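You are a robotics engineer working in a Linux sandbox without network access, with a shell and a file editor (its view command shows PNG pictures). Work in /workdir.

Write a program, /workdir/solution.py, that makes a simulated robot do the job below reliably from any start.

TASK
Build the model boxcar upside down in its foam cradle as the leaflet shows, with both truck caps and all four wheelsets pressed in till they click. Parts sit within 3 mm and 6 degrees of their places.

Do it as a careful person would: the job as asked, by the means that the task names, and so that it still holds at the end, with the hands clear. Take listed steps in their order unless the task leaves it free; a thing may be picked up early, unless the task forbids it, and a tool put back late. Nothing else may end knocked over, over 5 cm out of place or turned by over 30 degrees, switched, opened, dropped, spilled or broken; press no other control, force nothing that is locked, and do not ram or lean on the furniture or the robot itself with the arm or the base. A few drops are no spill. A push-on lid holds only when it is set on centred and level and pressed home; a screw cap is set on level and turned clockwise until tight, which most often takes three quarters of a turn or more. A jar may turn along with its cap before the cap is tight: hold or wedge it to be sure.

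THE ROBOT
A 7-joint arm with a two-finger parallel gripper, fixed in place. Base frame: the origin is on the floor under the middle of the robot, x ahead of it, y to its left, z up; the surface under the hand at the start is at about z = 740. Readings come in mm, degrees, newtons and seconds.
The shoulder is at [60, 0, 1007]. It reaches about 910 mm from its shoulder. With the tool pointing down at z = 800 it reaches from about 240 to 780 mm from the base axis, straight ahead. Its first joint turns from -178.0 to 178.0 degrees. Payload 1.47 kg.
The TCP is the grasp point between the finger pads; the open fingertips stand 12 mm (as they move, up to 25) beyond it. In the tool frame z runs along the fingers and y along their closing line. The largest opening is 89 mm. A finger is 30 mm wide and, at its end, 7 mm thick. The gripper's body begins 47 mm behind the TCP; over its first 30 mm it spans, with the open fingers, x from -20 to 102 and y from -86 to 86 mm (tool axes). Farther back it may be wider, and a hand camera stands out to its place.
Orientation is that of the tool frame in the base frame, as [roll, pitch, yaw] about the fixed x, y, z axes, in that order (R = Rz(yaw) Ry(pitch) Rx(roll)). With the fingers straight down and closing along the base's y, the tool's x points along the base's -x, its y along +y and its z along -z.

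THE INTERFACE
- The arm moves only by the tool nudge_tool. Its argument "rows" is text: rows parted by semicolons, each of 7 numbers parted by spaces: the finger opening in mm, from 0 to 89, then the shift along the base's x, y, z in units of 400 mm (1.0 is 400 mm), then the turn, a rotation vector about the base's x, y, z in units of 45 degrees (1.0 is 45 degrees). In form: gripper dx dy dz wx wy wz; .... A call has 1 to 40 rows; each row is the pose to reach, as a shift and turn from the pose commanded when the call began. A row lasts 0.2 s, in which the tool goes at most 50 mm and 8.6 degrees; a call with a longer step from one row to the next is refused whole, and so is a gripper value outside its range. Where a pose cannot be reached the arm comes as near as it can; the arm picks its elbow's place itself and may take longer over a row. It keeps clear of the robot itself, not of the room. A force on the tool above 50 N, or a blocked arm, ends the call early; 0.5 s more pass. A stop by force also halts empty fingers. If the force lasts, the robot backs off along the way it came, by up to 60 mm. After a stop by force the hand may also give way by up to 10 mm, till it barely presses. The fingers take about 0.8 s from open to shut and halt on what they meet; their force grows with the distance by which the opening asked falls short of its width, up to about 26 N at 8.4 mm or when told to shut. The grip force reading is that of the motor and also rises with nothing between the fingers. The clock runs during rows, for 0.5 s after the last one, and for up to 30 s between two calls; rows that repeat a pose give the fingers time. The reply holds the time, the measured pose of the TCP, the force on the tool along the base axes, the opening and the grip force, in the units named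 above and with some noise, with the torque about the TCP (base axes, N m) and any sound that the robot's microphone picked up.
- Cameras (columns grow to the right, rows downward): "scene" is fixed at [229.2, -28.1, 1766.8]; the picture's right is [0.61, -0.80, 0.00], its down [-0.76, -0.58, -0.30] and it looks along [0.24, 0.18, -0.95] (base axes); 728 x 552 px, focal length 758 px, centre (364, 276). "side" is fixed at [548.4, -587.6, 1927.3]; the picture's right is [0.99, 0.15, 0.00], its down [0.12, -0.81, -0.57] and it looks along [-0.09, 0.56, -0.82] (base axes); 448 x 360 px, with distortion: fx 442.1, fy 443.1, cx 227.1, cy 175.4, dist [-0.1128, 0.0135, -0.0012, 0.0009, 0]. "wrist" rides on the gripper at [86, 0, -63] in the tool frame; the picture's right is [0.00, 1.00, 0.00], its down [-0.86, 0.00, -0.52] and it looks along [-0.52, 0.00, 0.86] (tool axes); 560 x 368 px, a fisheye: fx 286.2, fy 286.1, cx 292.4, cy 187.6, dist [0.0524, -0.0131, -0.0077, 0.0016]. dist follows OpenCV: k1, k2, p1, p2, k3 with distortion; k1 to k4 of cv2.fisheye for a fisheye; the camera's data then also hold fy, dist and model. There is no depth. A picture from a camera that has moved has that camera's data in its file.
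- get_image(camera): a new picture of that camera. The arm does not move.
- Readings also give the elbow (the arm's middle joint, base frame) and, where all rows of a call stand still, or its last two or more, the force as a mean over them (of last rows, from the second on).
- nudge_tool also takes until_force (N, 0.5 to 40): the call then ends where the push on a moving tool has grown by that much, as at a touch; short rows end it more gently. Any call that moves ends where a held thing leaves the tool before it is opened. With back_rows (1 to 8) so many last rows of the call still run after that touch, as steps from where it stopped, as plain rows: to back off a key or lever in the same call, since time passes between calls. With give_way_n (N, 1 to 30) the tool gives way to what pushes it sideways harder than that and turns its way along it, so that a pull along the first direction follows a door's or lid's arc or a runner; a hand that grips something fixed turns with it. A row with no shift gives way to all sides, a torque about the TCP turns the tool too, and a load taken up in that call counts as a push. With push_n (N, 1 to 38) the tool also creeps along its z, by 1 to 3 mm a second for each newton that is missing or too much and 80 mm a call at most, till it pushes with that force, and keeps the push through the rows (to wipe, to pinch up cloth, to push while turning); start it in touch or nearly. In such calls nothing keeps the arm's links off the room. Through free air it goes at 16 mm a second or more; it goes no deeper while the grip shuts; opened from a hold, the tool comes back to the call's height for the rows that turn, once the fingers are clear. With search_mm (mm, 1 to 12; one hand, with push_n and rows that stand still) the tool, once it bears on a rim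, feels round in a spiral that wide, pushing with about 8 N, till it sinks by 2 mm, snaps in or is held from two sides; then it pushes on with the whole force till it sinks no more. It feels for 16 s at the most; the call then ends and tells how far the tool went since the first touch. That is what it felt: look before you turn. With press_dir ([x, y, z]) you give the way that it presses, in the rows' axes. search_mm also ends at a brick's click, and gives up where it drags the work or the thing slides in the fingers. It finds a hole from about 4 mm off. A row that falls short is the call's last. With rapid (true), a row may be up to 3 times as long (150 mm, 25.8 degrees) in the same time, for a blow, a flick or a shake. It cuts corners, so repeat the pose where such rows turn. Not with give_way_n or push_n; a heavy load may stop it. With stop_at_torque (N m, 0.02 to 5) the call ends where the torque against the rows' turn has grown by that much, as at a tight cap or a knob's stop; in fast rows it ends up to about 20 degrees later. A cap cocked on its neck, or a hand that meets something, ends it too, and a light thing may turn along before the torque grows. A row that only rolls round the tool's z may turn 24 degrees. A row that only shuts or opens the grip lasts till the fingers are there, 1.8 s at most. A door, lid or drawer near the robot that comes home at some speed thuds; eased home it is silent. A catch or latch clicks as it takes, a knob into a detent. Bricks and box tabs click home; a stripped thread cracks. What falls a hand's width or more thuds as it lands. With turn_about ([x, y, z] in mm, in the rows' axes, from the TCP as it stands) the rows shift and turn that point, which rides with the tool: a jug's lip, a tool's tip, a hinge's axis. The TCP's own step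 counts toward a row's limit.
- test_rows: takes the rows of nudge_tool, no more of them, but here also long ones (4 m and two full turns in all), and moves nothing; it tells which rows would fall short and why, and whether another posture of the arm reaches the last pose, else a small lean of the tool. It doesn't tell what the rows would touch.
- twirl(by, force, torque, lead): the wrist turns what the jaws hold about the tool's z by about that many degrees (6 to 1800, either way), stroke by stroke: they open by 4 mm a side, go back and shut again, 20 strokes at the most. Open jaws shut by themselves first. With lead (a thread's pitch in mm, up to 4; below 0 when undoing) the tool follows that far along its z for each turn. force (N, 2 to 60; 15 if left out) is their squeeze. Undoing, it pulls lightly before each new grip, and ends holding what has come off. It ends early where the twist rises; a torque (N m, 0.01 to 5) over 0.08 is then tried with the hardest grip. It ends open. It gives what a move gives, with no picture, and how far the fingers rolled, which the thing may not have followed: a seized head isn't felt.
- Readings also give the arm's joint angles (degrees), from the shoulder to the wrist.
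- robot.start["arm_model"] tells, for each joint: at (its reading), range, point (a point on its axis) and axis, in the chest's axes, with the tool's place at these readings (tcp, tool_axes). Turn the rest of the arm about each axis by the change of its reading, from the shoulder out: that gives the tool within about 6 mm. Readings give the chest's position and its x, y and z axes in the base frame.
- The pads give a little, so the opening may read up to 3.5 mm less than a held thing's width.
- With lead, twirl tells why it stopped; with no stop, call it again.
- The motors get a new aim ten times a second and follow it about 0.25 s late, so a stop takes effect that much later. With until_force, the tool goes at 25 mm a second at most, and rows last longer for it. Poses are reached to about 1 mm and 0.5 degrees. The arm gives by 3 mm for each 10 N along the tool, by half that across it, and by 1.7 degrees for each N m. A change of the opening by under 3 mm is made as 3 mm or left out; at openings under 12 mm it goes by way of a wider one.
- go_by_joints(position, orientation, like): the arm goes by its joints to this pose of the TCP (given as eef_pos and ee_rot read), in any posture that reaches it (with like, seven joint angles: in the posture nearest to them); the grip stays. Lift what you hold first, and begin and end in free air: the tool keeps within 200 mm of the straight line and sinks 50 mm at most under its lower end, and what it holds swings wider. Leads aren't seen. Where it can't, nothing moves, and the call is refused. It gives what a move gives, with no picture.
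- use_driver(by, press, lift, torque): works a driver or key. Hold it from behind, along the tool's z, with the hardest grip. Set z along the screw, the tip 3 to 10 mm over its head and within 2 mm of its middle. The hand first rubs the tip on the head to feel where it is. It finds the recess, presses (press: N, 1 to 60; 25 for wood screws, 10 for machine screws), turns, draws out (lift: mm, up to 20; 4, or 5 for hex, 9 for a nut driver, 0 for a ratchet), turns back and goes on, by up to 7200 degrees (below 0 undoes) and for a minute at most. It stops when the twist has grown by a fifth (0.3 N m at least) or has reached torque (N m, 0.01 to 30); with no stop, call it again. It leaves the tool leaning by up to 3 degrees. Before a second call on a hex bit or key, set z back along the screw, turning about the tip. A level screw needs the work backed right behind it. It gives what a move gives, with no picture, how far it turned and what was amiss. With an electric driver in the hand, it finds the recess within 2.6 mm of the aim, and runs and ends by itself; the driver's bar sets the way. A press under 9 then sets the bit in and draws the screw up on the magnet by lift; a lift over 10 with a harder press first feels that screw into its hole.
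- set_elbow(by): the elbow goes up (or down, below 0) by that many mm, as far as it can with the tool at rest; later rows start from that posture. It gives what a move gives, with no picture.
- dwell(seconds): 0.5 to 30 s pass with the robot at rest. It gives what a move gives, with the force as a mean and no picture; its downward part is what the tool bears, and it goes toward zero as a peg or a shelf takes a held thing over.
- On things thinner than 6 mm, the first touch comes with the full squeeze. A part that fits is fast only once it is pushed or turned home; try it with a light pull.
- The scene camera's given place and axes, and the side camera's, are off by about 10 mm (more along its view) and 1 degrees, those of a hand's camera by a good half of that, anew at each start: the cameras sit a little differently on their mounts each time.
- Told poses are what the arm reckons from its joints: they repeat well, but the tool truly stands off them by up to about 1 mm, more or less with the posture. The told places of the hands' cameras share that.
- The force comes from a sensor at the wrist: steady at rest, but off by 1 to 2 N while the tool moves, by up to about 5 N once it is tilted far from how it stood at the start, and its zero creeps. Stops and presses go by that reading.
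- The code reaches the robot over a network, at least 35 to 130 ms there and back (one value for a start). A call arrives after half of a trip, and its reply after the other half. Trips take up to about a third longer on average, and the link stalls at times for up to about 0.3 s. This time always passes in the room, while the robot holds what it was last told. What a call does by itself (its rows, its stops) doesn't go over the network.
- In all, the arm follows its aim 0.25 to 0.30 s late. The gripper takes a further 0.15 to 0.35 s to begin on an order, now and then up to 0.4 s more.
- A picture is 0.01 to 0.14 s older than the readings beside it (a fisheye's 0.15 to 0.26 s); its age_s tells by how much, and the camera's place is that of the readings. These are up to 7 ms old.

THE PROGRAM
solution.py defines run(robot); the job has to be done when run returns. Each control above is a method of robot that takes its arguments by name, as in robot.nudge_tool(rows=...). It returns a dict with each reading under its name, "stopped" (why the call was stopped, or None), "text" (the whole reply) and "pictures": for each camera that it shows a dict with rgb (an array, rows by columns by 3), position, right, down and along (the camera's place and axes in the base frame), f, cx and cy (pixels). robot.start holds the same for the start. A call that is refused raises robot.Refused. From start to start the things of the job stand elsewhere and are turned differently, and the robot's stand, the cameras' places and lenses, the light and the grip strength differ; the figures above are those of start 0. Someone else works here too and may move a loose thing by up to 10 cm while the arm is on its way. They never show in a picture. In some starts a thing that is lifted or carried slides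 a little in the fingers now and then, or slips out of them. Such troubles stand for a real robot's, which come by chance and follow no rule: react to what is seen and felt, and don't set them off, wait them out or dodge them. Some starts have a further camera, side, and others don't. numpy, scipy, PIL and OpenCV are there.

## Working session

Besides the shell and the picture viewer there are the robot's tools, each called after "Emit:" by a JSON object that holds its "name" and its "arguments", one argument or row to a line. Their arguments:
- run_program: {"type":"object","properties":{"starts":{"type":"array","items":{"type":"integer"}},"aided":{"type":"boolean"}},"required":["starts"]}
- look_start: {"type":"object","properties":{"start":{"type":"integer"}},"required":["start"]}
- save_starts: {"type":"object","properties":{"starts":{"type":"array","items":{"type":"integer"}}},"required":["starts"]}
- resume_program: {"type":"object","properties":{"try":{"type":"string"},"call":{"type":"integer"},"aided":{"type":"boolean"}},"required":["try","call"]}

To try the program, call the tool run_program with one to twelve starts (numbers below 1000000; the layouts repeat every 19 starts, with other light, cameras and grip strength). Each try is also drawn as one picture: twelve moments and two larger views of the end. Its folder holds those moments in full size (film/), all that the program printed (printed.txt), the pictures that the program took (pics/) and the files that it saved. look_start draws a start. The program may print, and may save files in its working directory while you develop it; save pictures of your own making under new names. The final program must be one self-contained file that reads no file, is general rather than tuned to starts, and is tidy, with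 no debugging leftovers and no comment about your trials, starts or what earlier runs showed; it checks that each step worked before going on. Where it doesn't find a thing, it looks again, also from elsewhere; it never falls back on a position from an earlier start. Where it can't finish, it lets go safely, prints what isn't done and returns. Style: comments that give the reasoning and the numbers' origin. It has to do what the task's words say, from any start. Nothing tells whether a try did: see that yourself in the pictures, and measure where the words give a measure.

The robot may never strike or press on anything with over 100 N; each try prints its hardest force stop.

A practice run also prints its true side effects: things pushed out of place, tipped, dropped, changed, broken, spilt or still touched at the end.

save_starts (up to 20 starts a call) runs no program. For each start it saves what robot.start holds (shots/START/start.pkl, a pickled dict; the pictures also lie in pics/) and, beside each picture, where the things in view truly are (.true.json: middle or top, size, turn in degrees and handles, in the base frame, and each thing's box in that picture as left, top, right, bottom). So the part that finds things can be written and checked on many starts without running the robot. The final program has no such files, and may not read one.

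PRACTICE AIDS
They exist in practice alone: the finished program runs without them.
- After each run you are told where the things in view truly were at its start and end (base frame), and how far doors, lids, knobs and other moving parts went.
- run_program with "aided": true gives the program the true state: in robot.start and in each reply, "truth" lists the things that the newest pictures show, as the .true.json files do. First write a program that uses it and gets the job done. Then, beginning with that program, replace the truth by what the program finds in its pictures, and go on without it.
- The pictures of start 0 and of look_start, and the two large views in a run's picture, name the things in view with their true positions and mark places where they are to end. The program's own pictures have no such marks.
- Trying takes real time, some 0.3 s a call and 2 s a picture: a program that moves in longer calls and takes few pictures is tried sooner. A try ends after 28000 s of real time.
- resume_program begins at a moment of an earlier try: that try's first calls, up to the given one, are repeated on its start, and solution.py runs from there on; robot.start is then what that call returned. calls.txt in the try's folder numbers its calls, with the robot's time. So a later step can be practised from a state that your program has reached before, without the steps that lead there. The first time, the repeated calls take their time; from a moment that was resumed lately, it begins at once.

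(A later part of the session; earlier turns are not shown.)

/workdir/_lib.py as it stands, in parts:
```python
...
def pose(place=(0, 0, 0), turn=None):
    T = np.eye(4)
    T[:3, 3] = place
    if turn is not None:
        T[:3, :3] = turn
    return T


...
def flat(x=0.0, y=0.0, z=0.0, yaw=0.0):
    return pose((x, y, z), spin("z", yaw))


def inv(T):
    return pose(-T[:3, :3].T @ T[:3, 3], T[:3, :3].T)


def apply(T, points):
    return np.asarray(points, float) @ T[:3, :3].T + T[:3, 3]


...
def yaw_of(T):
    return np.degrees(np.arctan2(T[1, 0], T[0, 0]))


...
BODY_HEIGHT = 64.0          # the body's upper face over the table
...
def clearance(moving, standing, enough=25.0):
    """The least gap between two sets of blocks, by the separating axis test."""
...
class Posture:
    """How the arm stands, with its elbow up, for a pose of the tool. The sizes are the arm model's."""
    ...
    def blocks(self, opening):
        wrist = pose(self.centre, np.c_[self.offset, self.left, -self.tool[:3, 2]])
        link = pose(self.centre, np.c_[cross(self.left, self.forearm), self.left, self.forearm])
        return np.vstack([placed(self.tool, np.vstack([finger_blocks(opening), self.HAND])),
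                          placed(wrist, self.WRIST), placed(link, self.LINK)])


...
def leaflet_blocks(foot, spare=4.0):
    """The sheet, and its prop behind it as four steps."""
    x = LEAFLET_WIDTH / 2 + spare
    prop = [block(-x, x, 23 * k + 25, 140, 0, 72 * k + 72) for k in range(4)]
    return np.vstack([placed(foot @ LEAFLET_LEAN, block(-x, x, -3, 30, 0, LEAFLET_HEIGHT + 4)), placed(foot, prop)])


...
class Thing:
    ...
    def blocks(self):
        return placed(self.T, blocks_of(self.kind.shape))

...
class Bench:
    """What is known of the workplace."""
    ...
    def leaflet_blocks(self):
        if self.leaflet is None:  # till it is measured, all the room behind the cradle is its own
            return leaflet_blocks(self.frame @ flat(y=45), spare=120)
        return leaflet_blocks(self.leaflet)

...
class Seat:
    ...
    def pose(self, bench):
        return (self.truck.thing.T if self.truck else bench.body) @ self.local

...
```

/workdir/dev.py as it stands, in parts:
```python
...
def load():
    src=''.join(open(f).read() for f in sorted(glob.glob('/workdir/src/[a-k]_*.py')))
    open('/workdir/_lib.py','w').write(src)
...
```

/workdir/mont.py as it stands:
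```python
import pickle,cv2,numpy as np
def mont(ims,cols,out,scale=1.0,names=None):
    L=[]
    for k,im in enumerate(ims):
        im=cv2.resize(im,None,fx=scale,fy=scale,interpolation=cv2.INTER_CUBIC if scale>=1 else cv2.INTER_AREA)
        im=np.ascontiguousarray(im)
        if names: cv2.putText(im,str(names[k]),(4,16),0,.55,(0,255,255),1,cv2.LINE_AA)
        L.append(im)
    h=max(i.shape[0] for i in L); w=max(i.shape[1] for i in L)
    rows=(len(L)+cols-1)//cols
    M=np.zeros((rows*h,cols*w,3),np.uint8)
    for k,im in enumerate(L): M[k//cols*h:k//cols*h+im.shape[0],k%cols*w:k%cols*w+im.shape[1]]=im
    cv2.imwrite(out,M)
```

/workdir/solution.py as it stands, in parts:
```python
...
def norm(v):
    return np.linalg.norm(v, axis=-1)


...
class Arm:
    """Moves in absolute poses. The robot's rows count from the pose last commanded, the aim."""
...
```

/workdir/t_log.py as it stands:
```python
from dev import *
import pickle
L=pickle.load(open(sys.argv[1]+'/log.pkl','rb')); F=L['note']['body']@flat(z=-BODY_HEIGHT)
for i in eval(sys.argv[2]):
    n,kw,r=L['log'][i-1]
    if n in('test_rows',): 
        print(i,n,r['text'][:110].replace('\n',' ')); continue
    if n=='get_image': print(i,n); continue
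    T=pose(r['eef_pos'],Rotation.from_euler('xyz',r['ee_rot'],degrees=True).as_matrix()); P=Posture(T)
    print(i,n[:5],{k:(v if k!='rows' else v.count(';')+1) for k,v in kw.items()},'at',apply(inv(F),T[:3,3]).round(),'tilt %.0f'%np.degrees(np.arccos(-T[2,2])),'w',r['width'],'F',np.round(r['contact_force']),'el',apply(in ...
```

```bash
cd /workdir && cat src/c_parts.py; python t_log.py runs/033_start301 "list(range(136,146))+list(range(474,483))" | cut -c1-200
```

```text
# ---------------------------------------------------------------- the kit
# All sizes are in mm and were measured by fitting these shapes to close-up pictures. A part's
# frame has z up as the part is to be fitted, with the origin on its underside (a wheelset: its axle).

POST, PIN = 80.0, 30.0      # the tall posts and the short pins, from the body's middle
POST_HEIGHT = 19.0
BODY_HEIGHT = 64.0          # the body's upper face over the table
PLATE, RING, BOLSTER = 3.7, 3.3, 5.0  # thicknesses of what is stacked on a post
SLOT, AXLE = 18.0, 11.0     # a seated axle, in its truck's frame
SIDES = (-1, 1)
RANDOM = np.random.default_rng(0)


def mirrored(half):
    return half + [(-a, b) for a, b in half[::-1]]


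BODY = Shape([box(-114, 114, -28, 28, -36, 0)]
             + [Solid([(s * POST, 0, 3.5)], 2, 0, POST_HEIGHT - 0.4) for s in SIDES]
             + [Solid([(s * PIN, 0, 2.5)], 2, 0, 5) for s in SIDES],
             spacing=1.5, blanks=[box(-122, 122, -36, 36, -BODY_HEIGHT, -35.99)])

SIDE_FRAME = mirrored([(12.2, 0), (25, 5), (24.5, 16), (21.2, 16), (20.1, 14.4), (20.1, 9.7),
                       (16.1, 9.7), (16.1, 14.4), (15, 16)])

KNUCKLE = [(34.4, -6), (41.5, -6), (41.5, -3.7), (39.2, -3.7), (39.2, 2.1), (43.3, 2.1), (43.3, -1.9),
           (46, -1.9), (46, 6), (34.4, 6)]


class Grip:
    """A place on a part where the pads can take it: the hand's turns there, and the part's width.

    The fingertips go down to the point's z, or to the floor at the lowest; the faces reach up to top.
    An exact grip allows of no tilt and no shift.
    """

    def __init__(self, point, floor, top, width, turns=(0, 180), exact=False):
        self.point, self.floor, self.top, self.width = np.array(point, float), floor, top, width
        self.turns, self.exact = turns, exact


class Kind:
    """A kind of part: how many there are, its shape, its period of symmetry about z, its grips.

    It is fitted with the first of these grips. The rolls are the turns about y that leave it as it was.
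    """

    def __init__(self, name, count, shape, period, grips, rolls=(0,)):
        self.name, self.count, self.shape, self.period, self.grips = name, count, shape, period, grips
        self.low, self.high = shape.corners.min(0), shape.corners.max(0)
        self.middle = (self.low + self.high) / 2
        self.rolls = np.array([pose(self.middle, spin("y", roll)) @ pose(-self.middle) for roll in rolls])

    def bulk(self):
        return np.prod((self.high - self.low)[:2])

    def righted(self, T):
        """Of the poses that look the same as this one, the most upright."""
        return min(T @ self.rolls, key=lean_of)

    def skin(self):
        return np.vstack([solid.walls(1.5) for solid in self.shape.solids])

    def hull(self):
        """The centre of mass, and the normals of the convex hull's faces over their distances from it."""
        points = RANDOM.uniform(self.low, self.high, (20000, 3))
        centre = points[np.any([solid.contains(points) for solid in self.shape.solids], axis=0)].mean(0)
        faces = ConvexHull(self.shape.corners - centre).equations
        return centre, faces[:, :3] / -faces[:, 3:]

    def rest(self, down):
        """Which of its directions ends up down, if it is let go with this one down.

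        It tips onto the face that lies under its centre of mass, again and again.
        """
        faces = self.hull[1]
        for _ in range(6):
            down = faces[(down @ faces.T).argmax(-1)]
        return unit(down)


WEIGHT = Kind(
    "steel weight", 1,
    Shape([Solid([oblong(43, 11), (PIN, 0, 3), (-PIN, 0, 3)], 2, 0, 9)]), 180,
    [Grip((x, 0, 2), 0.5, 9, 22) for x in (0, -25, 25)], rolls=(0, 180))
UNDERFRAME = Kind(
    "underframe", 1,
    Shape([Solid([oblong(113.7, 23), (POST, 0, 4), (-POST, 0, 4)], 2, 0, PLATE), box(-48.2, 48.2, -15, 15, PLATE, 13)]
          + [box(a * 104.7, a * 113.7, b * 4.6, b * 7.5, PLATE, 7) for a in SIDES for b in SIDES], spacing=1.5), 180,
    [Grip((x, 0, 6), 4.3, 13, 30) for x in (0, -28, 28)])
COUPLER = Kind(
    "coupler", 2,
    Shape([Solid([(0, 0, 8.5), (0, 0, 3.9)], 2, 0, RING), box(7, 34.4, -4, 4, 0, RING),
           Solid([KNUCKLE], 2, 0, 10)], spacing=0.8), 360,
    # The knuckle is three times as tall as the ring. The pads end just short of the underframe's ribs.
    [Grip((50.5, 0, 0.8), 0.5, 10, 12, (180,), exact=True), Grip((38, 0, 1), 0.5, 10, 12),
     Grip((0, 0, 0.5), 0.5, RING, 17), Grip((18.75, 0, 0.5), 0.5, RING, 54.5, (90, 270))])
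TRUCK = Kind(
    "truck frame", 2,
    Shape([Solid([oblong(7, 20), (0, 0, 4)], 2, 0, BOLSTER)]
          + [Solid([SIDE_FRAME], 1, s * 20, s * 24) for s in SIDES], spacing=0.8), 180,
    [Grip((0, 0, 5), 0.5, 16, 48), Grip((0, 0, 0.8), 0.5, BOLSTER, 14, (90, 270))]
    + [Grip((0, s * 22, 7), 6, 16, 4) for s in SIDES])
CAP = Kind(
    "truck cap", 2,
    Shape([Solid([(0, 0, 7), (0, 0, 3.7)], 2, 0, 10.7)], spacing=0.8, blanks=[Solid([(0, 0, 5)], 2, 7, 10.7)]), 0,
    [Grip((0, 0, 3), 0.5, 10.7, 14, range(0, 360, 15))])
WHEELSET = Kind(
    "wheelset", 4,
    Shape([Solid([(0, 0, 2.25)], 1, -14.75, 14.75, marked_ends=True)]
          + [Solid([(0, 0, radius)], 1, s * a, s * b) for s in SIDES
             for radius, a, b in ((10.5, 14.75, 15.75), (9.5, 15.75, 18.7), (1.4, 18.7, 25))], spacing=0.8), 180,
    [Grip((0, 0, 3.3), 3.3, 9.5, 37.4)] + [Grip((0, s * 8, -7), -10, 1, 21, (90, 270)) for s in SIDES],
    rolls=range(0, 360, 2))
HOLDER = Kind("wheelset holder", 1, Shape([box(-88, 88, -26, 26, 0, 7)], spacing=2), 180, [])
KINDS = (UNDERFRAME, TRUCK, WEIGHT, COUPLER, WHEELSET, CAP, HOLDER)


def tip_length(opening):
    """How far the fingertips stand beyond the TCP: they swing on 55 mm links (checked by touch)."""
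    return np.sqrt(55.0**2 - (opening / 2 - 9.0) ** 2) - 29.8


# A finger's outline from its tip up: (from, to, thickness behind the pad's face).
FINGER = ((0, 18, 7), (18, 38, 14), (38, 54, 22), (52, 80, 42))


@functools.lru_cache(None)
def finger_screen(opening):
    """What the fingers hide from the hand's camera, a millimetre too large all round."""
    tip, y = tip_length(opening), opening / 2
    return Shape([], blanks=[box(-16.5, 16.5, s * (y - 0.5), s * (y + thick + 1), tip - top, tip - foot + 1)
                             for s in SIDES for foot, top, thick in FINGER])


136 test_rows every row is in reach
137 nudge {'rows': 31} at [-360.   87.   70.] tilt 24 w 88.9 F [-2. -0.  0.] el [-253. -306.  492.] J [56, 31, -2, 106, 38, 38, 89]  
138 get_image
139 nudge {'rows': 3} at [-360.   87.   71.] tilt 24 w 36.7 F [-2.  0.  0.] el [-253. -306.  492.] J [56, 31, -2, 106, 38, 38, 89]  
140 nudge {'rows': 3} at [-369.   89.   53.] tilt 24 w 36.7 F [-2. -0.  0.] el [-255. -296.  483.] J [56, 33, -2, 105, 39, 36, 88]  
141 nudge {'rows': 21, 'until_force': 2.0} at [-380.   93.   29.] tilt 24 w 36.7 F [-2. -1.  0.] el [-260. -283.  469.] J [56, 37, 0, 103, 40, 34, 88] stopped in row 21: the force on the tool changed 
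142 nudge {'rows': 2} at [-379.   93.   30.] tilt 24 w 36.7 F [-2. -0. -0.] el [-260. -285.  470.] J [56, 37, 0, 103, 40, 34, 87]  
143 nudge {'rows': 3} at [-379.   93.   30.] tilt 24 w 0.0 F [-2. -0. -0.] el [-260. -285.  470.] J [56, 37, 0, 103, 40, 34, 87]  
144 nudge {'rows': 3} at [-379.   93.   30.] tilt 24 w 36.7 F [-2. -0.  0.] el [-260. -285.  470.] J [56, 37, 0, 103, 40, 34, 87]  
145 nudge {'rows': 6} at [-361.   87.   70.] tilt 24 w 36.7 F [-2. -0.  0.] el [-252. -306.  492.] J [56, 31, -2, 106, 38, 38, 89]  
474 nudge {'rows': 15} at [ 372. -123.   71.] tilt 12 w 70.4 F [-1.  0. -0.] el [  -6. -368.  431.] J [-14, 46, 1, 79, 1, 43, -7]  
475 nudge {'rows': 3} at [ 372. -123.   71.] tilt 12 w 88.9 F [-1.  0. -0.] el [  -6. -368.  431.] J [-14, 46, 1, 79, 1, 43, -7]  
476 get_image
477 nudge {'rows': 3} at [ 372. -123.   71.] tilt 12 w 33.2 F [-1.  0. -0.] el [  -6. -368.  431.] J [-14, 46, 1, 79, 1, 43, -7]  
478 nudge {'rows': 4} at [ 375. -122.   50.] tilt 12 w 33.2 F [-0.  0.  0.] el [   1. -365.  419.] J [-14, 49, 1, 78, 1, 41, -7]  
479 nudge {'rows': 18, 'until_force': 2.0} at [ 379. -119.   28.] tilt 12 w 33.2 F [-1.  0.  0.] el [   7. -359.  404.] J [-14, 52, 1, 76, 1, 40, -7] stopped in row 18: the force on the tool changed b
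480 nudge {'rows': 6} at [ 371. -125.   68.] tilt 12 w 33.2 F [-0.  0. -0.] el [  -6. -368.  431.] J [-14, 46, 1, 79, 1, 42, -7]  
481 test_rows every row is in reach
482 nudge {'rows': 10} at [ 349. -178.   79.] tilt 20 w 33.2 F [ 0.  1. -0.] el [ -57. -364.  478.] J [-2, 35, -14, 102, -2, 26, 26]  
```

```bash
cd /workdir && python t_log.py runs/033_start305 "range(332,348)" | cut -c1-130,170-260; python t_log.py runs/033_start308 "range(282,297)" | cut -c1-130,170-260; grep -n "settle(" src/*.py | grep -v "^src/[xy]"
```

```text
332 nudge {'rows': 2} at [ 79.   1. 115.] tilt 1 w 13.9 F [-0. -0.  0.] el [  -3. -370.  534.] J [74, 18, -36, 118, 14, 49, 74]  
333 get_image
334 nudge {'rows': 19, 'until_force': 2.0} at [ 79.   1. 106.] tilt 1 w 13.9 F [-0. -0.  0.] el [  -4. -366.  531.] J [74, 18, -36he force on the tool changed by as much as was asked; the commanded po 
335 nudge {'rows': 3} at [ 79.   1. 106.] tilt 1 w 21.8 F [-0. -0.  0.] el [  -4. -366.  531.] J [74, 18, -36, 119, 15, 48, 74]  s
336 nudge {'rows': 6} at [ 79.   1. 130.] tilt 1 w 21.8 F [ 0. -1.  0.] el [   2. -377.  538.] J [74, 16, -37, 117, 12, 51, 76]  
337 test_rows every row is in reach
338 nudge {'rows': 3} at [ 80.  -0. 141.] tilt 1 w 21.8 F [-0. -1.  0.] el [   4. -384.  541.] J [74, 14, -37, 118, 11, 52, 76]  
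339 nudge {'rows': 3} at [ 80.  -0. 141.] tilt 0 w 70.4 F [-0. -0.  0.] el [   4. -384.  541.] J [75, 14, -37, 118, 11, 52, 77]  
340 get_image
341 test_rows every row is in reach
342 nudge {'rows': 3} at [ 80.  -0. 141.] tilt 0 w 0.0 F [-0. -0.  0.] el [   4. -384.  541.] J [75, 14, -37, 118, 11, 52, 77]  
343 nudge {'rows': 3} at [ 80.   0. 125.] tilt 0 w 0.0 F [-0. -0.  0.] el [   2. -377.  537.] J [74, 16, -36, 118, 12, 49, 76]  
344 nudge {'rows': 18, 'until_force': 2.0} at [ 79.   0. 113.] tilt 0 w 0.0 F [-0. -0.  1.] el [  -1. -372.  535.] J [74, 17, -36,e force on the tool changed by as much as was asked; the commanded po 
345 nudge {'rows': 4, 'push_n': np.float64(8.0)} at [ 79.   0. 113.] tilt 0 w 0.0 F [-3. -2.  9.] el [  -1. -372.  535.] J [73, 17
346 nudge {'rows': 10} at [ 79.   0. 141.] tilt 0 w 0.0 F [-0. -0.  0.] el [   5. -385.  541.] J [74, 14, -36, 118, 10, 52, 77]  
347 test_rows every row is in reach
282 nudge {'rows': 2} at [ 80.  -0. 115.] tilt 0 w 14.1 F [0. 0. 1.] el [-106. -345.  515.] J [26, 24, -8, 105, 4, 51, 61]  
283 get_image
284 nudge {'rows': 19, 'until_force': 2.0} at [ 80.   0. 106.] tilt 0 w 14.1 F [0. 0. 1.] el [-105. -342.  513.] J [26, 24, -8, 10rce on the tool changed by as much as was asked; the commanded po 
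285 nudge {'rows': 3} at [ 80.   0. 106.] tilt 0 w 21.6 F [-0.  0.  1.] el [-105. -342.  513.] J [26, 24, -8, 106, 4, 50, 61]  sna
286 nudge {'rows': 6} at [ 79.  -0. 131.] tilt 0 w 21.6 F [-0.  0.  0.] el [-108. -351.  519.] J [26, 22, -8, 104, 4, 54, 62]  
287 test_rows every row is in reach
288 nudge {'rows': 3} at [ 80.   0. 140.] tilt 0 w 21.6 F [-0. -0.  1.] el [-109. -353.  520.] J [26, 22, -8, 104, 3, 55, 61]  
289 nudge {'rows': 3} at [ 80.   0. 140.] tilt 0 w 70.3 F [-0. -0.  1.] el [-109. -353.  520.] J [26, 22, -8, 104, 3, 55, 61]  
290 get_image
291 test_rows every row is in reach
292 nudge {'rows': 3} at [ 80.   0. 140.] tilt 0 w 0.0 F [-0. -0.  1.] el [-109. -353.  520.] J [26, 22, -8, 104, 3, 55, 61]  
293 nudge {'rows': 3} at [ 80.   0. 125.] tilt 0 w 0.0 F [-0.  0.  1.] el [-107. -348.  517.] J [26, 23, -8, 105, 4, 53, 61]  
294 nudge {'rows': 18, 'until_force': 2.0} at [ 80.   0. 113.] tilt 0 w 0.0 F [ 0. -0.  1.] el [-105. -344.  514.] J [26, 24, -8, force on the tool changed by as much as was asked; the commanded po 
295 nudge {'rows': 4, 'push_n': np.float64(8.0)} at [ 80.   0. 113.] tilt 0 w 0.0 F [-4. -1.  9.] el [-105. -344.  514.] J [25, 24
296 nudge {'rows': 10} at [ 81.  -0. 140.] tilt 0 w 0.0 F [-0. -0.  0.] el [-109. -353.  520.] J [26, 22, -8, 104, 3, 55, 61]  
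src/h_find.py:210:def settle(view, kind, T):
src/h_find.py:241:            T, agreement = max((settle(view, kind, end) for end in ends), key=lambda result: result[1])
src/h_find.py:267:            if settle(view, thing.kind, thing.T)[1] < 0.6 or thing.score < 0.5:
src/k_build.py:64:        T, agreement = settle(view, thing.kind, thing.T)
src/k_build.py:220:    def settle(self, seen, bench):
src/k_build.py:286:                seat.settle(thing.T, bench)
src/k_build.py:440:        seat.settle(part.guess.T if seen else seat.pose(self.bench), self.bench)
src/k_build.py:506:        truck.settle(T, self.bench)
```

```bash
cd /workdir && grep -v -E "measure|^[0-9]+ off" runs/033_start304/dev.txt | awk '$1>=100' | cut -c1-150 | head -130
```

```text
113 sunk coupler at the left end 1.25
119 check coupler at the left end slack [ 1.23  0.83 -0.18 -0.03] body 0.94 truck [] [ 0.35  0.01  0.53  0.29  1.06 -0.02] 0.87
123 approach coupler w12 turn 0 tilt 0 slide 0 skew 0 moved [-3.69  1.04 -0.26 -0.   -0.   -0.09] agree 0.88 True
126 down True -0.1
128 shut 11.8 12
132 set down [-284.31  -16.12   26.12] lean 0 -> 0 True 0.4 11.8
138 approach coupler w12 turn 180 tilt 0 slide 0 skew 0 moved [ 3.63 -0.77 -0.14  0.   -0.    0.19] agree 0.92 True
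141 down True -0.4
143 shut 11.8 12
144 LOST coupler [-295.59   -4.81   56.56]
148 search coupler [-296.03   -4.61] []
151 search coupler [-243.34   32.78] []
154 search coupler [-341.1  -173.39] []
157 search coupler [-150.58  -59.72] []
160 search coupler [-90.75  46.5 ] []
163 search coupler [73.72 45.79] []
166 search coupler [159.93  66.18] []
169 search coupler [435.81  45.79] []
173 search coupler [412.36 -49.79] []
177 search coupler [400.78  35.36] []
180 search coupler [ 423.13 -119.59] []
190 examine coupler [-263.    6.   10.] -> [-269.  -11.    9.] askew 89 [0.43, 0.01] 0.74
193 approach coupler pinch w55 tilt 0 incline -3 cost 32 rel 22
196 down False -0.53
197 shut 54.4 54.50000000000006
201 set down [-272.35    2.46   26.69] lean 35 -> 0 True 1.5 54.4
214 examine coupler [-270.    1.    5.] -> [-270.    1.    6.] flat 0 [0.5, 0.49] 0.74
218 approach coupler w12 turn 180 tilt 0 slide 0 skew 0 moved [ 1.96  1.01 -0.98 -0.    0.   -0.02] agree 0.94 True
221 down False -0.53
222 shut 11.8 12
238 sunk coupler at the right end 2.48
244 check coupler at the right end slack [ 0.41 -0.36 -0.08  0.01] body 0.90 truck [] [ 0.47  0.17  1.24  0.15  1.27 -0.09] 0.85
248 approach truck frame w48 turn 0 tilt 0 slide 0 skew 0 moved [-0.63 -0.24 -0.31  0.   -0.   -0.17] agree 0.81 True
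251 down False 0.57
252 shut 48.1 48
261 sunk truck frame at the left end 0.39
267 check truck frame at the left end slack [ 1.6  -0.21 -0.25 -0.08] body 0.89 truck [] [-0.18  0.05 -0.03  0.22 -0.27 -0.08] 0.71
271 approach truck frame w4 turn 0 tilt 0 slide 0 skew 0 moved [-1.98  0.92 -0.43  0.   -0.   -0.1 ] agree 0.84 True
274 down False -0.47
275 shut 4.1 4
279 set down [259.61  21.04  31.75] lean 0 -> 0 True -0.3 4.1
285 approach truck frame w48 turn 0 tilt 0 slide 0 skew 0 moved [ 0.46  0.35 -0.29 -0.   -0.    0.07] agree 0.83 True
288 down False 0.03
289 shut 48.1 48
305 sunk truck frame at the right end 0.19
311 check truck frame at the right end slack [ 1.49  0.64 -0.2  -0.03] body 0.88 truck [] [ 0.08  0.16  0.23 -0.46 -0.49 -0.12] 0.71
316 approach truck cap w14 turn 210 tilt 0 slide 0 skew 0 moved [ 0.47  1.47 -0.02  0.   -0.    4.91] agree 0.68 True
319 down True 25.13
330 examine truck cap [-276.   68.    5.] -> [-277.   67.    6.] flat 0 [0.61, 0.59] 0.69
333 approach truck cap w14 turn 210 tilt 0 slide 0 skew 0 moved [ 0.34  1.04 -0.45 -0.   -0.   -7.05] agree 0.72 True
336 down True 18.94
347 examine truck cap [-276.   68.    5.] -> [-277.   67.    6.] flat 0 [0.59, 0.55] 0.68
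351 approach truck cap w14 turn 30 tilt 0 slide 0 skew 0 moved [  -0.51   -1.16   -0.5    -0.      0.   -171.51] agree 0.72 True
354 down True 20.34
365 examine truck cap [-276.   68.    5.] -> [-277.   67.    6.] flat 0 [0.56, 0.52] 0.66
369 approach truck cap w14 turn 30 tilt 0 slide 0 skew 0 moved [  -0.4    -1.05   -0.55   -0.      0.   -168.74] agree 0.69 True
372 down True 16.44
383 examine truck cap [-276.   68.    5.] -> [-277.   67.    6.] flat 0 [0.55, 0.5] 0.61
386 approach truck cap w14 turn 45 tilt 0 slide 0 skew 0 moved [  -0.18   -1.52   -0.59   -0.      0.   -166.15] agree 0.72 True
389 down True 14.91
400 examine truck cap [-276.   68.    5.] -> [-277.   67.    6.] flat 0 [0.64, 0.62] 0.75
404 approach truck cap w14 turn 210 tilt 0 slide 0 skew 0 moved [ 0.4   0.74 -0.31 -0.   -0.    4.02] agree 0.72 True
407 down True 15.37
418 examine truck cap [-276.   68.    5.] -> [-277.   67.    6.] flat 0 [0.59, 0.56] 0.67
421 approach truck cap w14 turn 30 tilt 0 slide 0 skew 0 moved [  -0.56   -1.14   -0.69   -0.      0.   -179.21] agree 0.71 True
424 down True 9.98
435 examine truck cap [-276.   68.    5.] -> [-277.   67.    6.] flat 0 [0.61, 0.58] 0.67
438 approach truck cap w14 turn 225 tilt 0 slide 0 skew 0 moved [ 0.22  1.36 -0.5  -0.   -0.   19.48] agree 0.7 True
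441 down True 15.95
452 examine truck cap [-276.   68.    5.] -> [-277.   67.    6.] flat 0 [0.57, 0.52] 0.64
455 approach truck cap w14 turn 60 tilt 0 slide 0 skew 0 moved [   0.24   -1.34   -0.69   -0.      0.   -161.38] agree 0.73 True
458 down True 12.54
469 examine truck cap [-276.   68.    5.] -> [-277.   67.    6.] flat 0 [0.63, 0.59] 0.72
473 approach truck cap w14 turn 45 tilt 0 slide 0 skew 0 moved [  -0.15   -0.9    -0.62   -0.      0.   -161.76] agree 0.65 True
476 down True 8.03
487 examine truck cap [-276.   68.    5.] -> [-277.   67.    6.] flat 0 [0.45, 0.31] 0.55
490 approach truck cap w14 turn 210 tilt 0 slide 0 skew 0 moved [ 0.64  0.8  -0.75  0.   -0.    4.74] agree 0.73 True
493 down True 8.03
504 examine truck cap [-276.   68.    5.] -> [-277.   67.    6.] flat 0 [0.6, 0.59] 0.72
507 approach truck cap w14 turn 45 tilt 0 slide 0 skew 0 moved [  -0.04   -1.13   -0.26    0.     -0.   -163.27] agree 0.65 True
510 down True 0.93
512 shut 13.7 14
524 sunk truck cap at the left end 5.5
534 sunk truck cap at the left end 2.01
540 check truck cap at the left end slack [ 2.18 -0.12 -0.16 -0.  ] body 0.90 truck [(0.0, 0.73)] [0.37 0.13 1.12 0.04 0.2  0.  ] 0.89
547 press truck cap at the left end 1.8 11.0 ['snap'] 0.6
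558 examine truck cap [-62. -50.   5.] -> [-62. -51.   6.] flat 0 [0.29, 0.26] 0.58
567 examine truck cap [-62. -51.   6.] -> [-62. -51.   6.] flat 0 [0.27, 0.26] 0.55
571 approach truck cap w14 turn 105 tilt 0 slide 9 skew 0 moved [   0.06   -2.09   -0.49    0.     -0.   -175.69] agree 0.74 True
575 approach truck cap w14 turn 105 tilt 0 slide 12 skew 0 moved [   0.18   -0.02    0.     -0.     -0.   -175.69] agree 0.81 True
578 down False 0.06
579 shut 14.1 14
583 set down [-52.18 -98.1   28.16] lean 0 -> 0 True 0.2 14.1
588 approach truck cap w14 turn 150 tilt 0 slide 0 skew 0 moved [  1.35   0.57  -0.11  -0.     0.   161.71] agree 0.76 True
591 down False 0.07
592 shut 14.1 14
601 sunk truck cap at the right end 0.71
607 check truck cap at the right end slack [ 1.16  0.78 -0.24  0.05] body 0.88 truck [(-0.4, 0.65)] [ 0.37 -0.15  1.71  0.06  0.2  -0.  ] 0.92
613 press truck cap at the right end 2.0 9.5 ['snap'] 0.5
618 final slack [ 2.28 -0.65 -0.17 -0.01] body 0.89 truck [(-0.1, 0.73)]
622 approach wheelset w37.4 turn 0 tilt 0 slide 0 skew 0 moved [-0.18 -0.83 -0.52  0.94  0.01  0.19] agree 0.65 True
625 down False -0.19
626 shut 37.7 37.4
642 sunk wheelset at the left end 0.25
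648 check wheelset at the left end slack [ 1.62 -0.37 -0.09  0.03] body 0.93 truck [(0.1, 0.76)] [-0.33  0.3   1.28  0.72 -0.   -0.29] 0.58
658 press wheelset at the left end 0.0 15.5 ['snap'] -2.0
663 final slack [ 1.94 -1.08 -0.11 -0.1 ] body 0.88 truck [(-1.7, 0.51)]
668 square 0.0 48.1
673 final slack [ 1.87 -0.74 -0.12 -0.02] body 0.88 truck [(0.3, 0.75)]
677 approach wheelset w37.4 turn 0 tilt 0 slide 0 skew 0 moved [-2.   -1.19  0.7   1.76 -0.05 -2.16] agree 0.6 True
680 down False -0.12
681 shut 38.1 37.4
690 sunk wheelset at the left end 0.3
696 check wheelset at the left end slack [ 1.46 -0.75 -0.14 -0.09] body 0.85 truck [(1.0, 0.72)] [ 0.09 -0.19  0.82  0.86 -0.   -0.92] 0.62
706 press wheelset at the left end 0.0 15.5 ['snap'] -1.7
711 final slack [ 0.99  1.06 -0.13 -0.15] body 0.82 truck [(-0.5, 0.66)]
715 approach wheelset w37.4 turn 0 tilt 0 slide 0 skew 0 moved [ 1.28  0.61  1.11  1.92 -0.17 -1.94] agree 0.63 True
718 down False -0.13
719 shut 38.1 37.4
728 sunk wheelset at the right end 0.58
734 check wheelset at the right end slack [ 1.18  1.47 -0.09 -0.14] body 0.82 truck [(-0.6, 0.49)] [ 0.27 -0.28  1.9  -0.66  0.   -0.42] 0.51
744 press wheelset at the right end 0.1 15.5 ['snap'] -1.9
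749 final slack [ 1.12  1.47 -0.14 -0.1 ] body 0.80 truck [(-0.6, 0.49)]
754 square 0.0 48.1
759 final slack [ 1.23  0.78 -0.11 -0.2 ] body 0.87 truck [(0.5, 0.68)]
763 approach wheelset w37.4 turn 0 tilt 12 slide 0 skew 0 moved [-2.48 -0.52  0.12  3.16 -0.18 -1.65] agree 0.67 True
766 down False 0.32
767 shut 38.1 37.4
776 sunk wheelset at the right end 0.39
782 check wheelset at the right end slack [ 0.74  0.82 -0.16 -0.18] body 0.84 truck [(1.9, 0.59)] [ 0.38 -0.6   0.39 -0.53  0.01  0.7 ] 0.69
```

```bash
cd /workdir && python - <<'E'
from dev import *
import pickle
L=pickle.load(open('runs/033_start304/log.pkl','rb')); F=L['note']['body']@flat(z=-BODY_HEIGHT)
lf=inv(F)@L['note']['leaflet']; print(lf[:3,3], yaw_of(lf))
E
python t_log.py runs/033_start304 "list(range(312,322))+[336,354,372,389,407,424,441,458,476,493,510]" | cut -c1-190; cat t_pics.py; ls runs/033_start304 runs/033_start304/film
```

```text
[-20.  61.   0.] 0.8184554616886156
312 test_rows every row is in reach
313 nudge {'rows': 36} at [-277.   67.   86.] tilt 0 w 69.9 F [0. 0. 0.] el [-211. -299.  522.] J [64, 21, -7, 114, 3, 44, -112]  
314 nudge {'rows': 3} at [-277.   66.   73.] tilt 0 w 69.9 F [ 0.  0. -0.] el [-213. -293.  518.] J [64, 22, -7, 115, 4, 43, -112]  
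315 nudge {'rows': 3} at [-277.   66.   73.] tilt 0 w 88.8 F [ 0.  0. -0.] el [-213. -293.  518.] J [64, 22, -7, 115, 4, 43, -112]  
316 get_image
317 nudge {'rows': 3} at [-277.   66.   73.] tilt 0 w 25.5 F [ 0.  0. -0.] el [-212. -294.  518.] J [64, 22, -7, 115, 4, 43, -112]  
318 nudge {'rows': 3} at [-276.   68.   54.] tilt 0 w 25.5 F [ 0.  0. -0.] el [-215. -284.  511.] J [63, 25, -6, 115, 4, 40, -112]  
319 nudge {'rows': 18, 'until_force': 2.0} at [-277.   68.   53.] tilt 0 w 25.5 F [ 0.  0. -0.] el [-215. -284.  511.] J [63, 25, -6, 115, 4, 40, -112] stopped in row 4: the force on the too
320 nudge {'rows': 3} at [-276.   68.   73.] tilt 0 w 25.5 F [ 1. -0. -0.] el [-212. -292.  518.] J [63, 23, -6, 114, 3, 43, -112]  
321 test_rows every row is in reach
336 nudge {'rows': 18, 'until_force': 2.0} at [-276.   68.   47.] tilt 0 w 25.5 F [0. 0. 0.] el [-205. -278.  509.] J [58, 25, -1, 115, 1, 39, -112] stopped in row 7: the force on the tool c
354 nudge {'rows': 18, 'until_force': 2.0} at [-277.   68.   48.] tilt 0 w 25.9 F [-0.  0. -0.] el [-190. -276.  509.] J [50, 26, 7, 115, -5, 40, -100] stopped in row 6: the force on the too
372 nudge {'rows': 18, 'until_force': 2.0} at [-277.   68.   45.] tilt 0 w 25.5 F [0. 0. 0.] el [-188. -273.  507.] J [49, 26, 8, 115, -6, 39, -99] stopped in row 9: the force on the tool ch
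389 nudge {'rows': 18, 'until_force': 2.0} at [-277.   69.   43.] tilt 0 w 25.5 F [0. 0. 0.] el [-184. -271.  506.] J [47, 26, 10, 115, -7, 39, -107] stopped in row 10: the force on the tool
407 nudge {'rows': 18, 'until_force': 2.0} at [-277.   68.   43.] tilt 0 w 26.3 F [ 0.  0. -0.] el [-182. -271.  507.] J [46, 26, 11, 115, -8, 39, -97] stopped in row 10: the force on the to
424 nudge {'rows': 18, 'until_force': 2.0} at [-277.   68.   38.] tilt 0 w 25.9 F [-0.  1.  0.] el [-176. -268.  504.] J [44, 27, 14, 115, -10, 38, -102] stopped in row 14: the force on the 
441 nudge {'rows': 18, 'until_force': 2.0} at [-276.   68.   44.] tilt 0 w 25.5 F [0. 0. 0.] el [-174. -270.  506.] J [43, 27, 15, 115, -10, 40, -101] stopped in row 9: the force on the tool
458 nudge {'rows': 18, 'until_force': 2.0} at [-277.   68.   41.] tilt 0 w 25.5 F [1. 0. 0.] el [-172. -268.  504.] J [42, 27, 16, 115, -12, 40, -105] stopped in row 12: the force on the too
476 nudge {'rows': 18, 'until_force': 2.0} at [-276.   68.   36.] tilt 0 w 26.3 F [-0.  0. -0.] el [-169. -265.  502.] J [41, 28, 17, 115, -13, 39, -92] stopped in row 15: the force on the t
493 nudge {'rows': 18, 'until_force': 2.0} at [-276.   68.   36.] tilt 0 w 25.9 F [-0.  1.  0.] el [-177. -267.  505.] J [44, 27, 13, 115, -10, 38, -100] stopped in row 15: the force on the 
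510 nudge {'rows': 18, 'until_force': 2.0} at [-277.   68.   29.] tilt 0 w 25.9 F [-0.  0.  0.] el [-193. -266.  502.] J [52, 28, 6, 116, -5, 37, -104] stopped in row 18: the force on the to
from dev import *
from drops import sheet
L,b,V=logviews(sys.argv[1]); calls=eval(sys.argv[2]); ims=[]
for v in V:
    if v.call in calls:
        im=bgr(v,.7); cv2.putText(im,str(v.call),(3,22),0,.8,(0,0,255),2); ims.append(cv2.resize(im,None,fx=float(sys.argv[4]) if sys.argv[4:] else .75,fy=float(sys.argv[4]) if sys.argv[4:] else .75,interpolation=cv2.INTER_AREA))
cv2.imwrite('v/a.png',sheet(ims,int(sys.argv[3])))
runs/033_start304:
calls.txt
dev.txt
film
film.png
log.pkl
pics
printed.txt
solution.py

runs/033_start304/film:
00_0s.png
01_37s.png
02_121s.png
03_177s.png
04_254s.png
05_351s.png
06_552s.png
07_770s.png
08_956s.png
09_1124s.png
10_1383s.png
11_1588s.png
```

View /workdir/runs/033_start304/film.png

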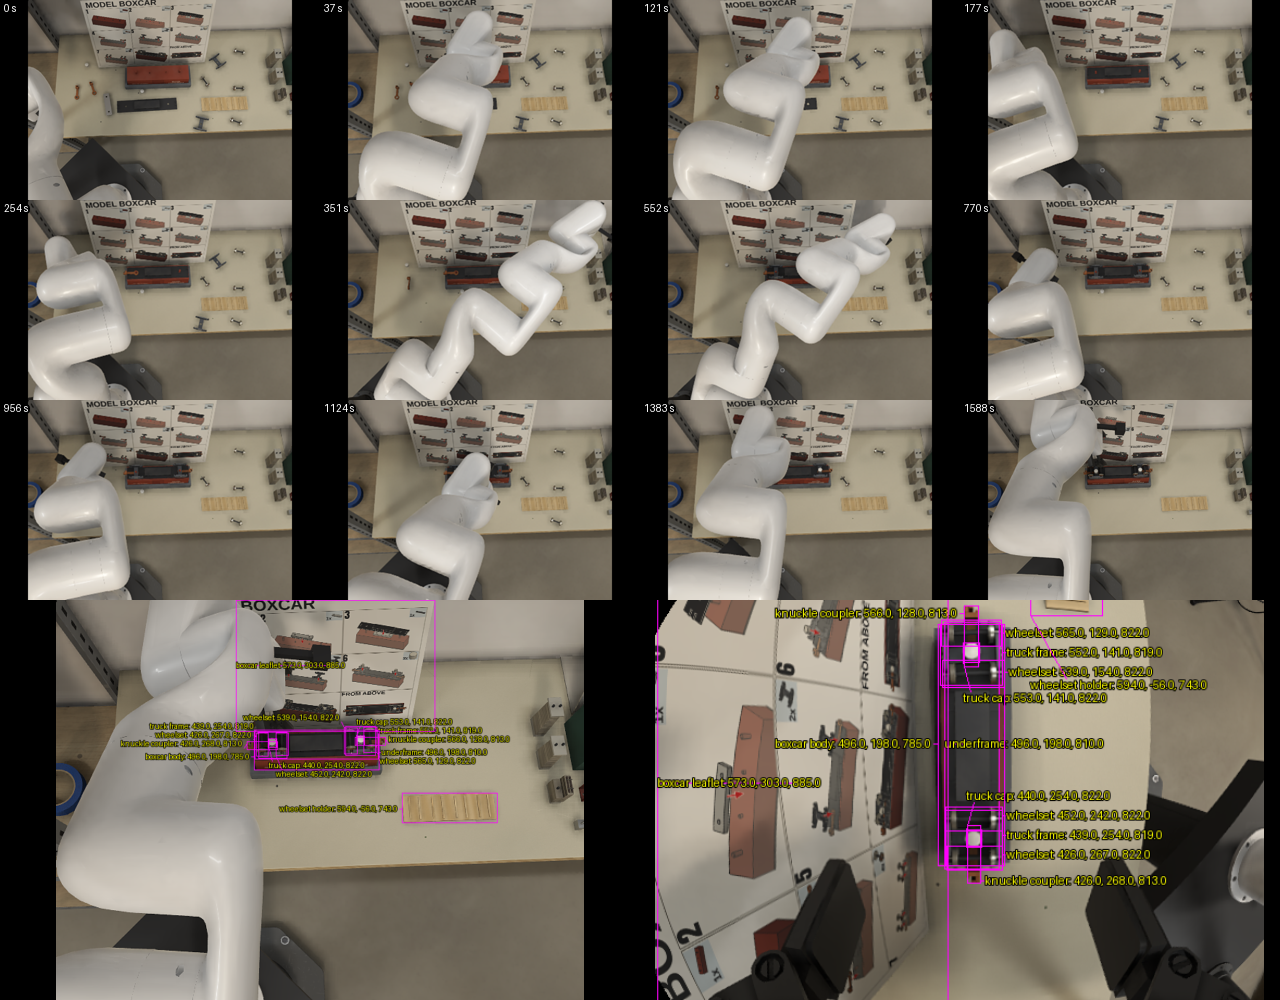

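```bash
cd /workdir && python - <<'E'
from dev import *
import pickle
L=pickle.load(open('runs/033_start304/log.pkl','rb')); F=L['note']['body']@flat(z=-BODY_HEIGHT)
b=Bench(L['note']['body']); b.leaflet=L['note']['leaflet']
for i in [318,319,335,336,353,354,371,372,388,389,406,407,423,424,440,441,457,458,475,476,492,493,509,510]:
    n,kw,r=L['log'][i-1]
    T=pose(r['eef_pos'],Rotation.from_euler('xyz',r['ee_rot'],degrees=True).as_matrix()); P=Posture(T)
    bl=P.blocks(r['width'])
    print(i,np.round(np.array(r['contact_force'])@F[:3,:3],1),np.round(np.array(r['wrist_torque'])@F[:3,:3],2),'z %.1f'%apply(inv(F),T[:3,3])[2],'yaw %.0f'%yaw_of(inv(F)@T),'gaps',[round(clearance(x[None],b.leaflet_blocks(),60)) for x in bl[6:]], r['time_s'])
print(L['log'][318][2]['text'])
print(L['log'][509][2]['text'])
E
```

```text
318 [-0.2  0.2 -0.2] [-0.04  0.02  0.03] z 54.1 yaw -148 gaps [36, 36, 22, 8, 44, 12, 56, 60] 628.2
319 [ 0.3  0.4 -0.1] [-0.08  0.02 -0.  ] z 53.4 yaw -148 gaps [36, 36, 22, 7, 44, 12, 56, 60] 629.5
335 [ 0.2  0.5 -0.1] [-0.08  0.01  0.01] z 53.7 yaw -147 gaps [37, 37, 21, 7, 44, 12, 56, 60] 663.8
336 [0.1 0.3 0.2] [-0.06  0.01 -0.  ] z 47.1 yaw -147 gaps [36, 36, 20, 6, 43, 10, 56, 60] 665.9
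353 [-0.6  0.1 -0.1] [-0.03 -0.04  0.04] z 54.5 yaw -155 gaps [33, 33, 22, 6, 44, 7, 56, 60] 702.2
354 [-0.6 -0.1 -0.4] [-0.03 -0.06 -0.01] z 48.5 yaw -155 gaps [34, 34, 21, 6, 45, 7, 56, 60] 704.1
371 [ 0.7  0.6 -0.4] [-0.08  0.08 -0.  ] z 54.8 yaw -155 gaps [34, 34, 22, 6, 44, 8, 55, 60] 742.4
372 [ 0.2  0.5 -0. ] [-0.08  0.01 -0.01] z 44.6 yaw -155 gaps [34, 34, 21, 5, 45, 7, 55, 60] 744.9
388 [ 0.1  0.4 -0.1] [-0.06 -0.01 -0.01] z 53.9 yaw -146 gaps [37, 37, 21, 7, 43, 12, 56, 60] 779.7
389 [0.  0.3 0.4] [-0.06 -0.01 -0.  ] z 43.1 yaw -146 gaps [37, 37, 19, 5, 43, 10, 55, 60] 782.3
406 [-0.4  0.4 -0. ] [-0.07 -0.1   0.  ] z 54.3 yaw -156 gaps [33, 33, 22, 6, 44, 7, 56, 60] 818.5
407 [-0.1  0.6 -0.2] [-0.1  -0.04 -0.  ] z 43.5 yaw -156 gaps [34, 34, 21, 5, 45, 6, 56, 60] 821.1
423 [0.1 0.4 0.1] [-0.07 -0.01 -0.  ] z 54.4 yaw -149 gaps [36, 36, 22, 7, 44, 11, 56, 60] 855.9
424 [-0.9  0.5  0.3] [-0.11 -0.13  0.01] z 38.1 yaw -149 gaps [36, 36, 19, 5, 43, 8, 55, 60] 859.2
440 [ 0.4 -0.   0.4] [-0.01  0.03 -0.  ] z 54.3 yaw -150 gaps [35, 35, 21, 6, 43, 9, 55, 60] 893.1
441 [-0.1  0.4  0.3] [-0.08 -0.04 -0.  ] z 44.1 yaw -150 gaps [35, 35, 20, 5, 43, 8, 55, 60] 895.5
457 [0.  0.6 0.2] [-0.11 -0.04 -0.  ] z 54.8 yaw -145 gaps [37, 37, 21, 7, 43, 12, 55, 60] 929.2
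458 [0.4 0.9 0.1] [-0.14  0.01 -0.  ] z 40.7 yaw -145 gaps [37, 37, 19, 5, 42, 10, 55, 60] 932.3
475 [0.  0.3 0.3] [-0.05 -0.04 -0.  ] z 53.8 yaw -157 gaps [33, 33, 22, 6, 45, 7, 56, 60] 968.3
476 [-0.2 -0.1 -0.3] [-0.02 -0.04  0.  ] z 36.2 yaw -157 gaps [33, 33, 20, 4, 44, 5, 55, 60] 971.9
492 [-0.1  0.5  0.1] [-0.08 -0.05 -0.  ] z 53.8 yaw -152 gaps [34, 34, 21, 6, 44, 9, 57, 60] 1009.7
493 [-0.6  0.4  0.2] [-0.09 -0.13 -0.02] z 36.2 yaw -152 gaps [35, 35, 19, 4, 43, 7, 55, 60] 1013.3
509 [0.  0.6 0.3] [-0.08 -0.04 -0.  ] z 54.7 yaw -151 gaps [35, 35, 22, 7, 44, 10, 56, 60] 1049.2
510 [-0.3 -0.1  0.3] [-0.02 -0.05 -0.01] z 29.1 yaw -151 gaps [35, 35, 18, 3, 42, 7, 53, 59] 1053.8
time_s: 629.5
eef_pos: [347.1, 441.8, 793.0]
ee_rot: [180.0, 0.3, 166.9]
contact_force: [0.5, 0.1, -0.1]
wrist_torque: [-0.04, 0.07, 0.0]
width: 25.5
gripper_force: 0.1
joint angles: [63.1, 24.9, -6.4, 115.0, 3.8, 40.2, -112.4]
elbow: [142.1, 149.0, 1251.0]
joints allow a turn about the tool's z of: [320.0, -100.0]
chest position: [0.3, -0.1, 1007.1]
chest axes: [[1.0, 0.0, 0.0], [0.0, 1.0, 0.0], [0.0, 0.0, 1.0]]
stopped in row 4: the force on the tool changed by as much as was asked; the commanded pose now lies on the row's line, as far along as the tool got
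time_s: 1053.8
eef_pos: [346.8, 441.6, 768.7]
ee_rot: [179.8, 0.1, 164.0]
contact_force: [-0.3, 0.1, 0.3]
wrist_torque: [-0.05, -0.02, -0.01]
width: 25.9
gripper_force: 0.1
joint angles: [51.5, 27.7, 5.7, 115.5, -4.6, 36.8, -103.8]
elbow: [169.9, 146.1, 1241.8]
joints allow a turn about the tool's z of: [320.0, -110.0]
chest position: [0.3, -0.1, 1007.1]
chest axes: [[1.0, 0.0, 0.0], [0.0, 1.0, 0.0], [0.0, 0.0, 1.0]]
stopped in row 18: the force on the tool changed by as much as was asked; the commanded pose now lies on the row's line, as far along as the tool got
```

View /workdir/runs/033_start304/film/07_770s.png

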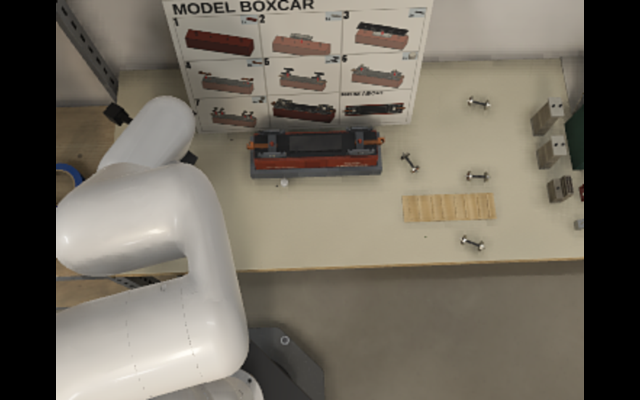

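```bash
cd /workdir && cat > t_down.py <<'E'
from dev import *
import pickle,glob
n=0
for run in sorted(glob.glob('runs/02[4-9]_start*')+glob.glob('runs/03[0-9]_start*')):
    try: lines=open(run+'/dev.txt').read().splitlines()
    except: continue
    bad=[l for l in lines if ' down True' in l and float(l.split()[-1])>2.5]
    n+=sum(' down ' in l for l in lines)
    if not bad: continue
    L=pickle.load(open(run+'/log.pkl','rb'))
    if 'body' not in L['note']: continue
    F=L['note']['body']@flat(z=-BODY_HEIGHT); b=Bench(L['note']['body']); b.leaflet=L['note']['leaflet']
    for l in bad[:2]:
        i=int(l.split()[0]); nm,kw,r=L['log'][i-1]
        T=pose(r['eef_pos'],Rotation.from_euler('xyz',r['ee_rot'],degrees=True).as_matrix()); P=Posture(T)
        app=[x for x in lines if ' approach ' in x and int(x.split()[0])<i][-1]
        print(run[5:],len(bad),i,l.split()[-1],apply(inv(F),T[:3,3]).round(),'F',np.round(np.array(r['contact_force'])-L['log'][i-2][2]['contact_force'],1),'leaf gap',round(clearance(P.blocks(r['width']),b.leaflet_blocks(),60)),' '.join(app.split()[2:5]))
print(n)
E
python t_down.py
```

```text
033_start301 11 479 3.26 [ 379. -119.   28.] F [-0.2  0.4  0.1] leaf gap 60 wheelset w21 turn
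033_start301 11 500 3.1 [ 378. -119.   28.] F [-0.1 -0.2  0.5] leaf gap 60 wheelset w21 turn
033_start304 11 319 25.13 [-277.   68.   53.] F [ 0.5 -0.2  0.1] leaf gap 7 truck cap w14
033_start304 11 336 18.94 [-276.   68.   47.] F [-0.2 -0.1  0.3] leaf gap 6 truck cap w14
648
```

```bash
cd /workdir && cat > src/y9.py <<'E'
def run(robot):
    np.set_printoptions(precision=2, suppress=True)
    robot.start["pictures"] = robot.get_image(camera="wrist")["pictures"]
    arm = Arm(robot)
    for k in range(12):
        r = robot.nudge_tool(rows="26 0 0 -0.00375 0 0 0; 26 0 0 -0.00375 0 0 0; 26 0 0 -0.00375 0 0 0; 26 0 0 -0.00375 0 0 0")
        print(np.array(r["eef_pos"]), r["contact_force"], r["wrist_torque"])
        if np.linalg.norm(r["contact_force"]) > 6: break
    for c in ("scene", "side"):
        try: robot.get_image(camera=c)
        except robot.Refused: pass
E
cat src/[a-l]_*.py src/y9.py > solution.py; tail -5 runs/033_start304/calls.txt | cut -c1-150; sed -n 316,321p runs/033_start304/calls.txt | cut -c1-150
```

```text
810 1582.5 s get_image
811 1583.4 s test_rows
812 1585.7 s nudge_tool
813 1587.6 s nudge_tool
814 1587.7 s get_image
316 623.4 s get_image
317 626.9 s nudge_tool
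318 628.2 s nudge_tool
319 629.5 s nudge_tool
320 630.8 s nudge_tool
321 632.6 s test_rows
```

Emit:
{"name": "resume_program", "arguments": {
  "try": "033_start304",
  "call": 318
}}

```text
start 304: the program ran to its end; ended at 647 s after 15 calls; force stops 0; side effects: boxcar leaflet is still touched; picture: runs/034_start304/film.png
truly, at the start (base frame, mm): steel weight middle [290.0, 265.0, 744.0], turned 55.0 degrees; underframe middle [389.0, 155.0, 746.0], turned -44.0 degrees; knuckle coupler middle [296.0, 353.0, 745.0], turned 63.0 degrees; truck frame middle [711.0, 74.0, 748.0], turned -12.0 degrees; knuckle coupler middle [243.0, 385.0, 745.0], turned 44.0 degrees; truck frame middle [472.0, -42.0, 748.0], turned -61.0 degrees; truck cap middle [416.0, 206.0, 745.0], turned 50.0 degrees; wheelset middle [803.0, 37.0, 750.0], turned 28.0 degrees; wheelset middle [610.0, 55.0, 750.0], turned -15.0 degrees; truck cap middle [347.0, 441.0, 745.0], turned -160.0 degrees; wheelset middle [677.0, -58.0, 750.0], turned 41.0 degrees; wheelset middle [566.0, -132.0, 750.0], turned -158.0 degrees; coach bolt middle [-6.0, 579.0, 1109.0], turned -18.0 degrees; hinge middle [183.0, 658.0, 1101.0], turned -37.0 degrees
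truly, at the end (base frame, mm): underframe middle [495.0, 199.0, 810.0], turned -45.0 degrees; knuckle coupler middle [565.0, 129.0, 813.0], turned -45.0 degrees; truck frame middle [552.0, 142.0, 819.0], turned -45.0 degrees; knuckle coupler middle [425.0, 268.0, 813.0], turned 135.0 degrees; truck frame middle [439.0, 254.0, 819.0], turned -45.0 degrees; truck cap middle [416.0, 206.0, 745.0], turned 50.0 degrees; wheelset middle [803.0, 37.0, 750.0], turned 28.0 degrees; wheelset middle [610.0, 55.0, 750.0], turned -15.0 degrees; truck cap middle [347.0, 441.0, 745.0], turned -160.0 degrees; wheelset middle [677.0, -58.0, 750.0], turned 41.0 degrees; wheelset middle [566.0, -132.0, 750.0], turned -158.0 degrees; boxcar leaflet middle [573.0, 303.0, 885.0], turned -44.0 degrees; boxcar body middle [495.0, 198.0, 785.0], turned -45.0 degrees; masking tape middle [103.0, 588.0, 611.0], turned -24.0 degrees; hinge middle [183.0, 658.0, 1101.0], turned -37.0 degrees
[346.8 441.7 792.4] [-0.5, -0.1, 0.3] [0.0, -0.06, 0.0]
[346.8 441.9 791.4] [-0.4, 0.0, 0.3] [-0.02, -0.05, 0.01]
[346.7 441.7 789.6] [-0.8, 0.5, 0.4] [-0.08, -0.09, 0.0]
[347.4 441.5 788.2] [-1.1, 1.0, 0.9] [-0.12, -0.13, 0.03]
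[347.5 441.6 786.3] [-1.0, 0.1, 0.5] [-0.03, -0.13, 0.01]
[346.9 441.7 784.8] [-0.4, 0.0, 0.1] [-0.02, -0.02, 0.0]
[347.  441.7 783.9] [-0.2, 0.1, 0.3] [-0.04, -0.03, 0.01]
[346.7 441.5 781.7] [-0.4, 0.3, 0.5] [-0.06, -0.04, 0.0]
[346.9 441.7 780.9] [0.3, 0.2, 0.3] [-0.05, 0.05, 0.01]
[346.6 441.5 778.8] [-0.4, 0.3, 0.2] [-0.05, -0.02, 0.01]
[347.1 441.4 777.7] [-0.7, 0.9, 1.2] [-0.12, -0.08, 0.03]
[347.2 441.4 775.7] [0.0, -0.1, 0.7] [-0.01, 0.02, 0.0]
```

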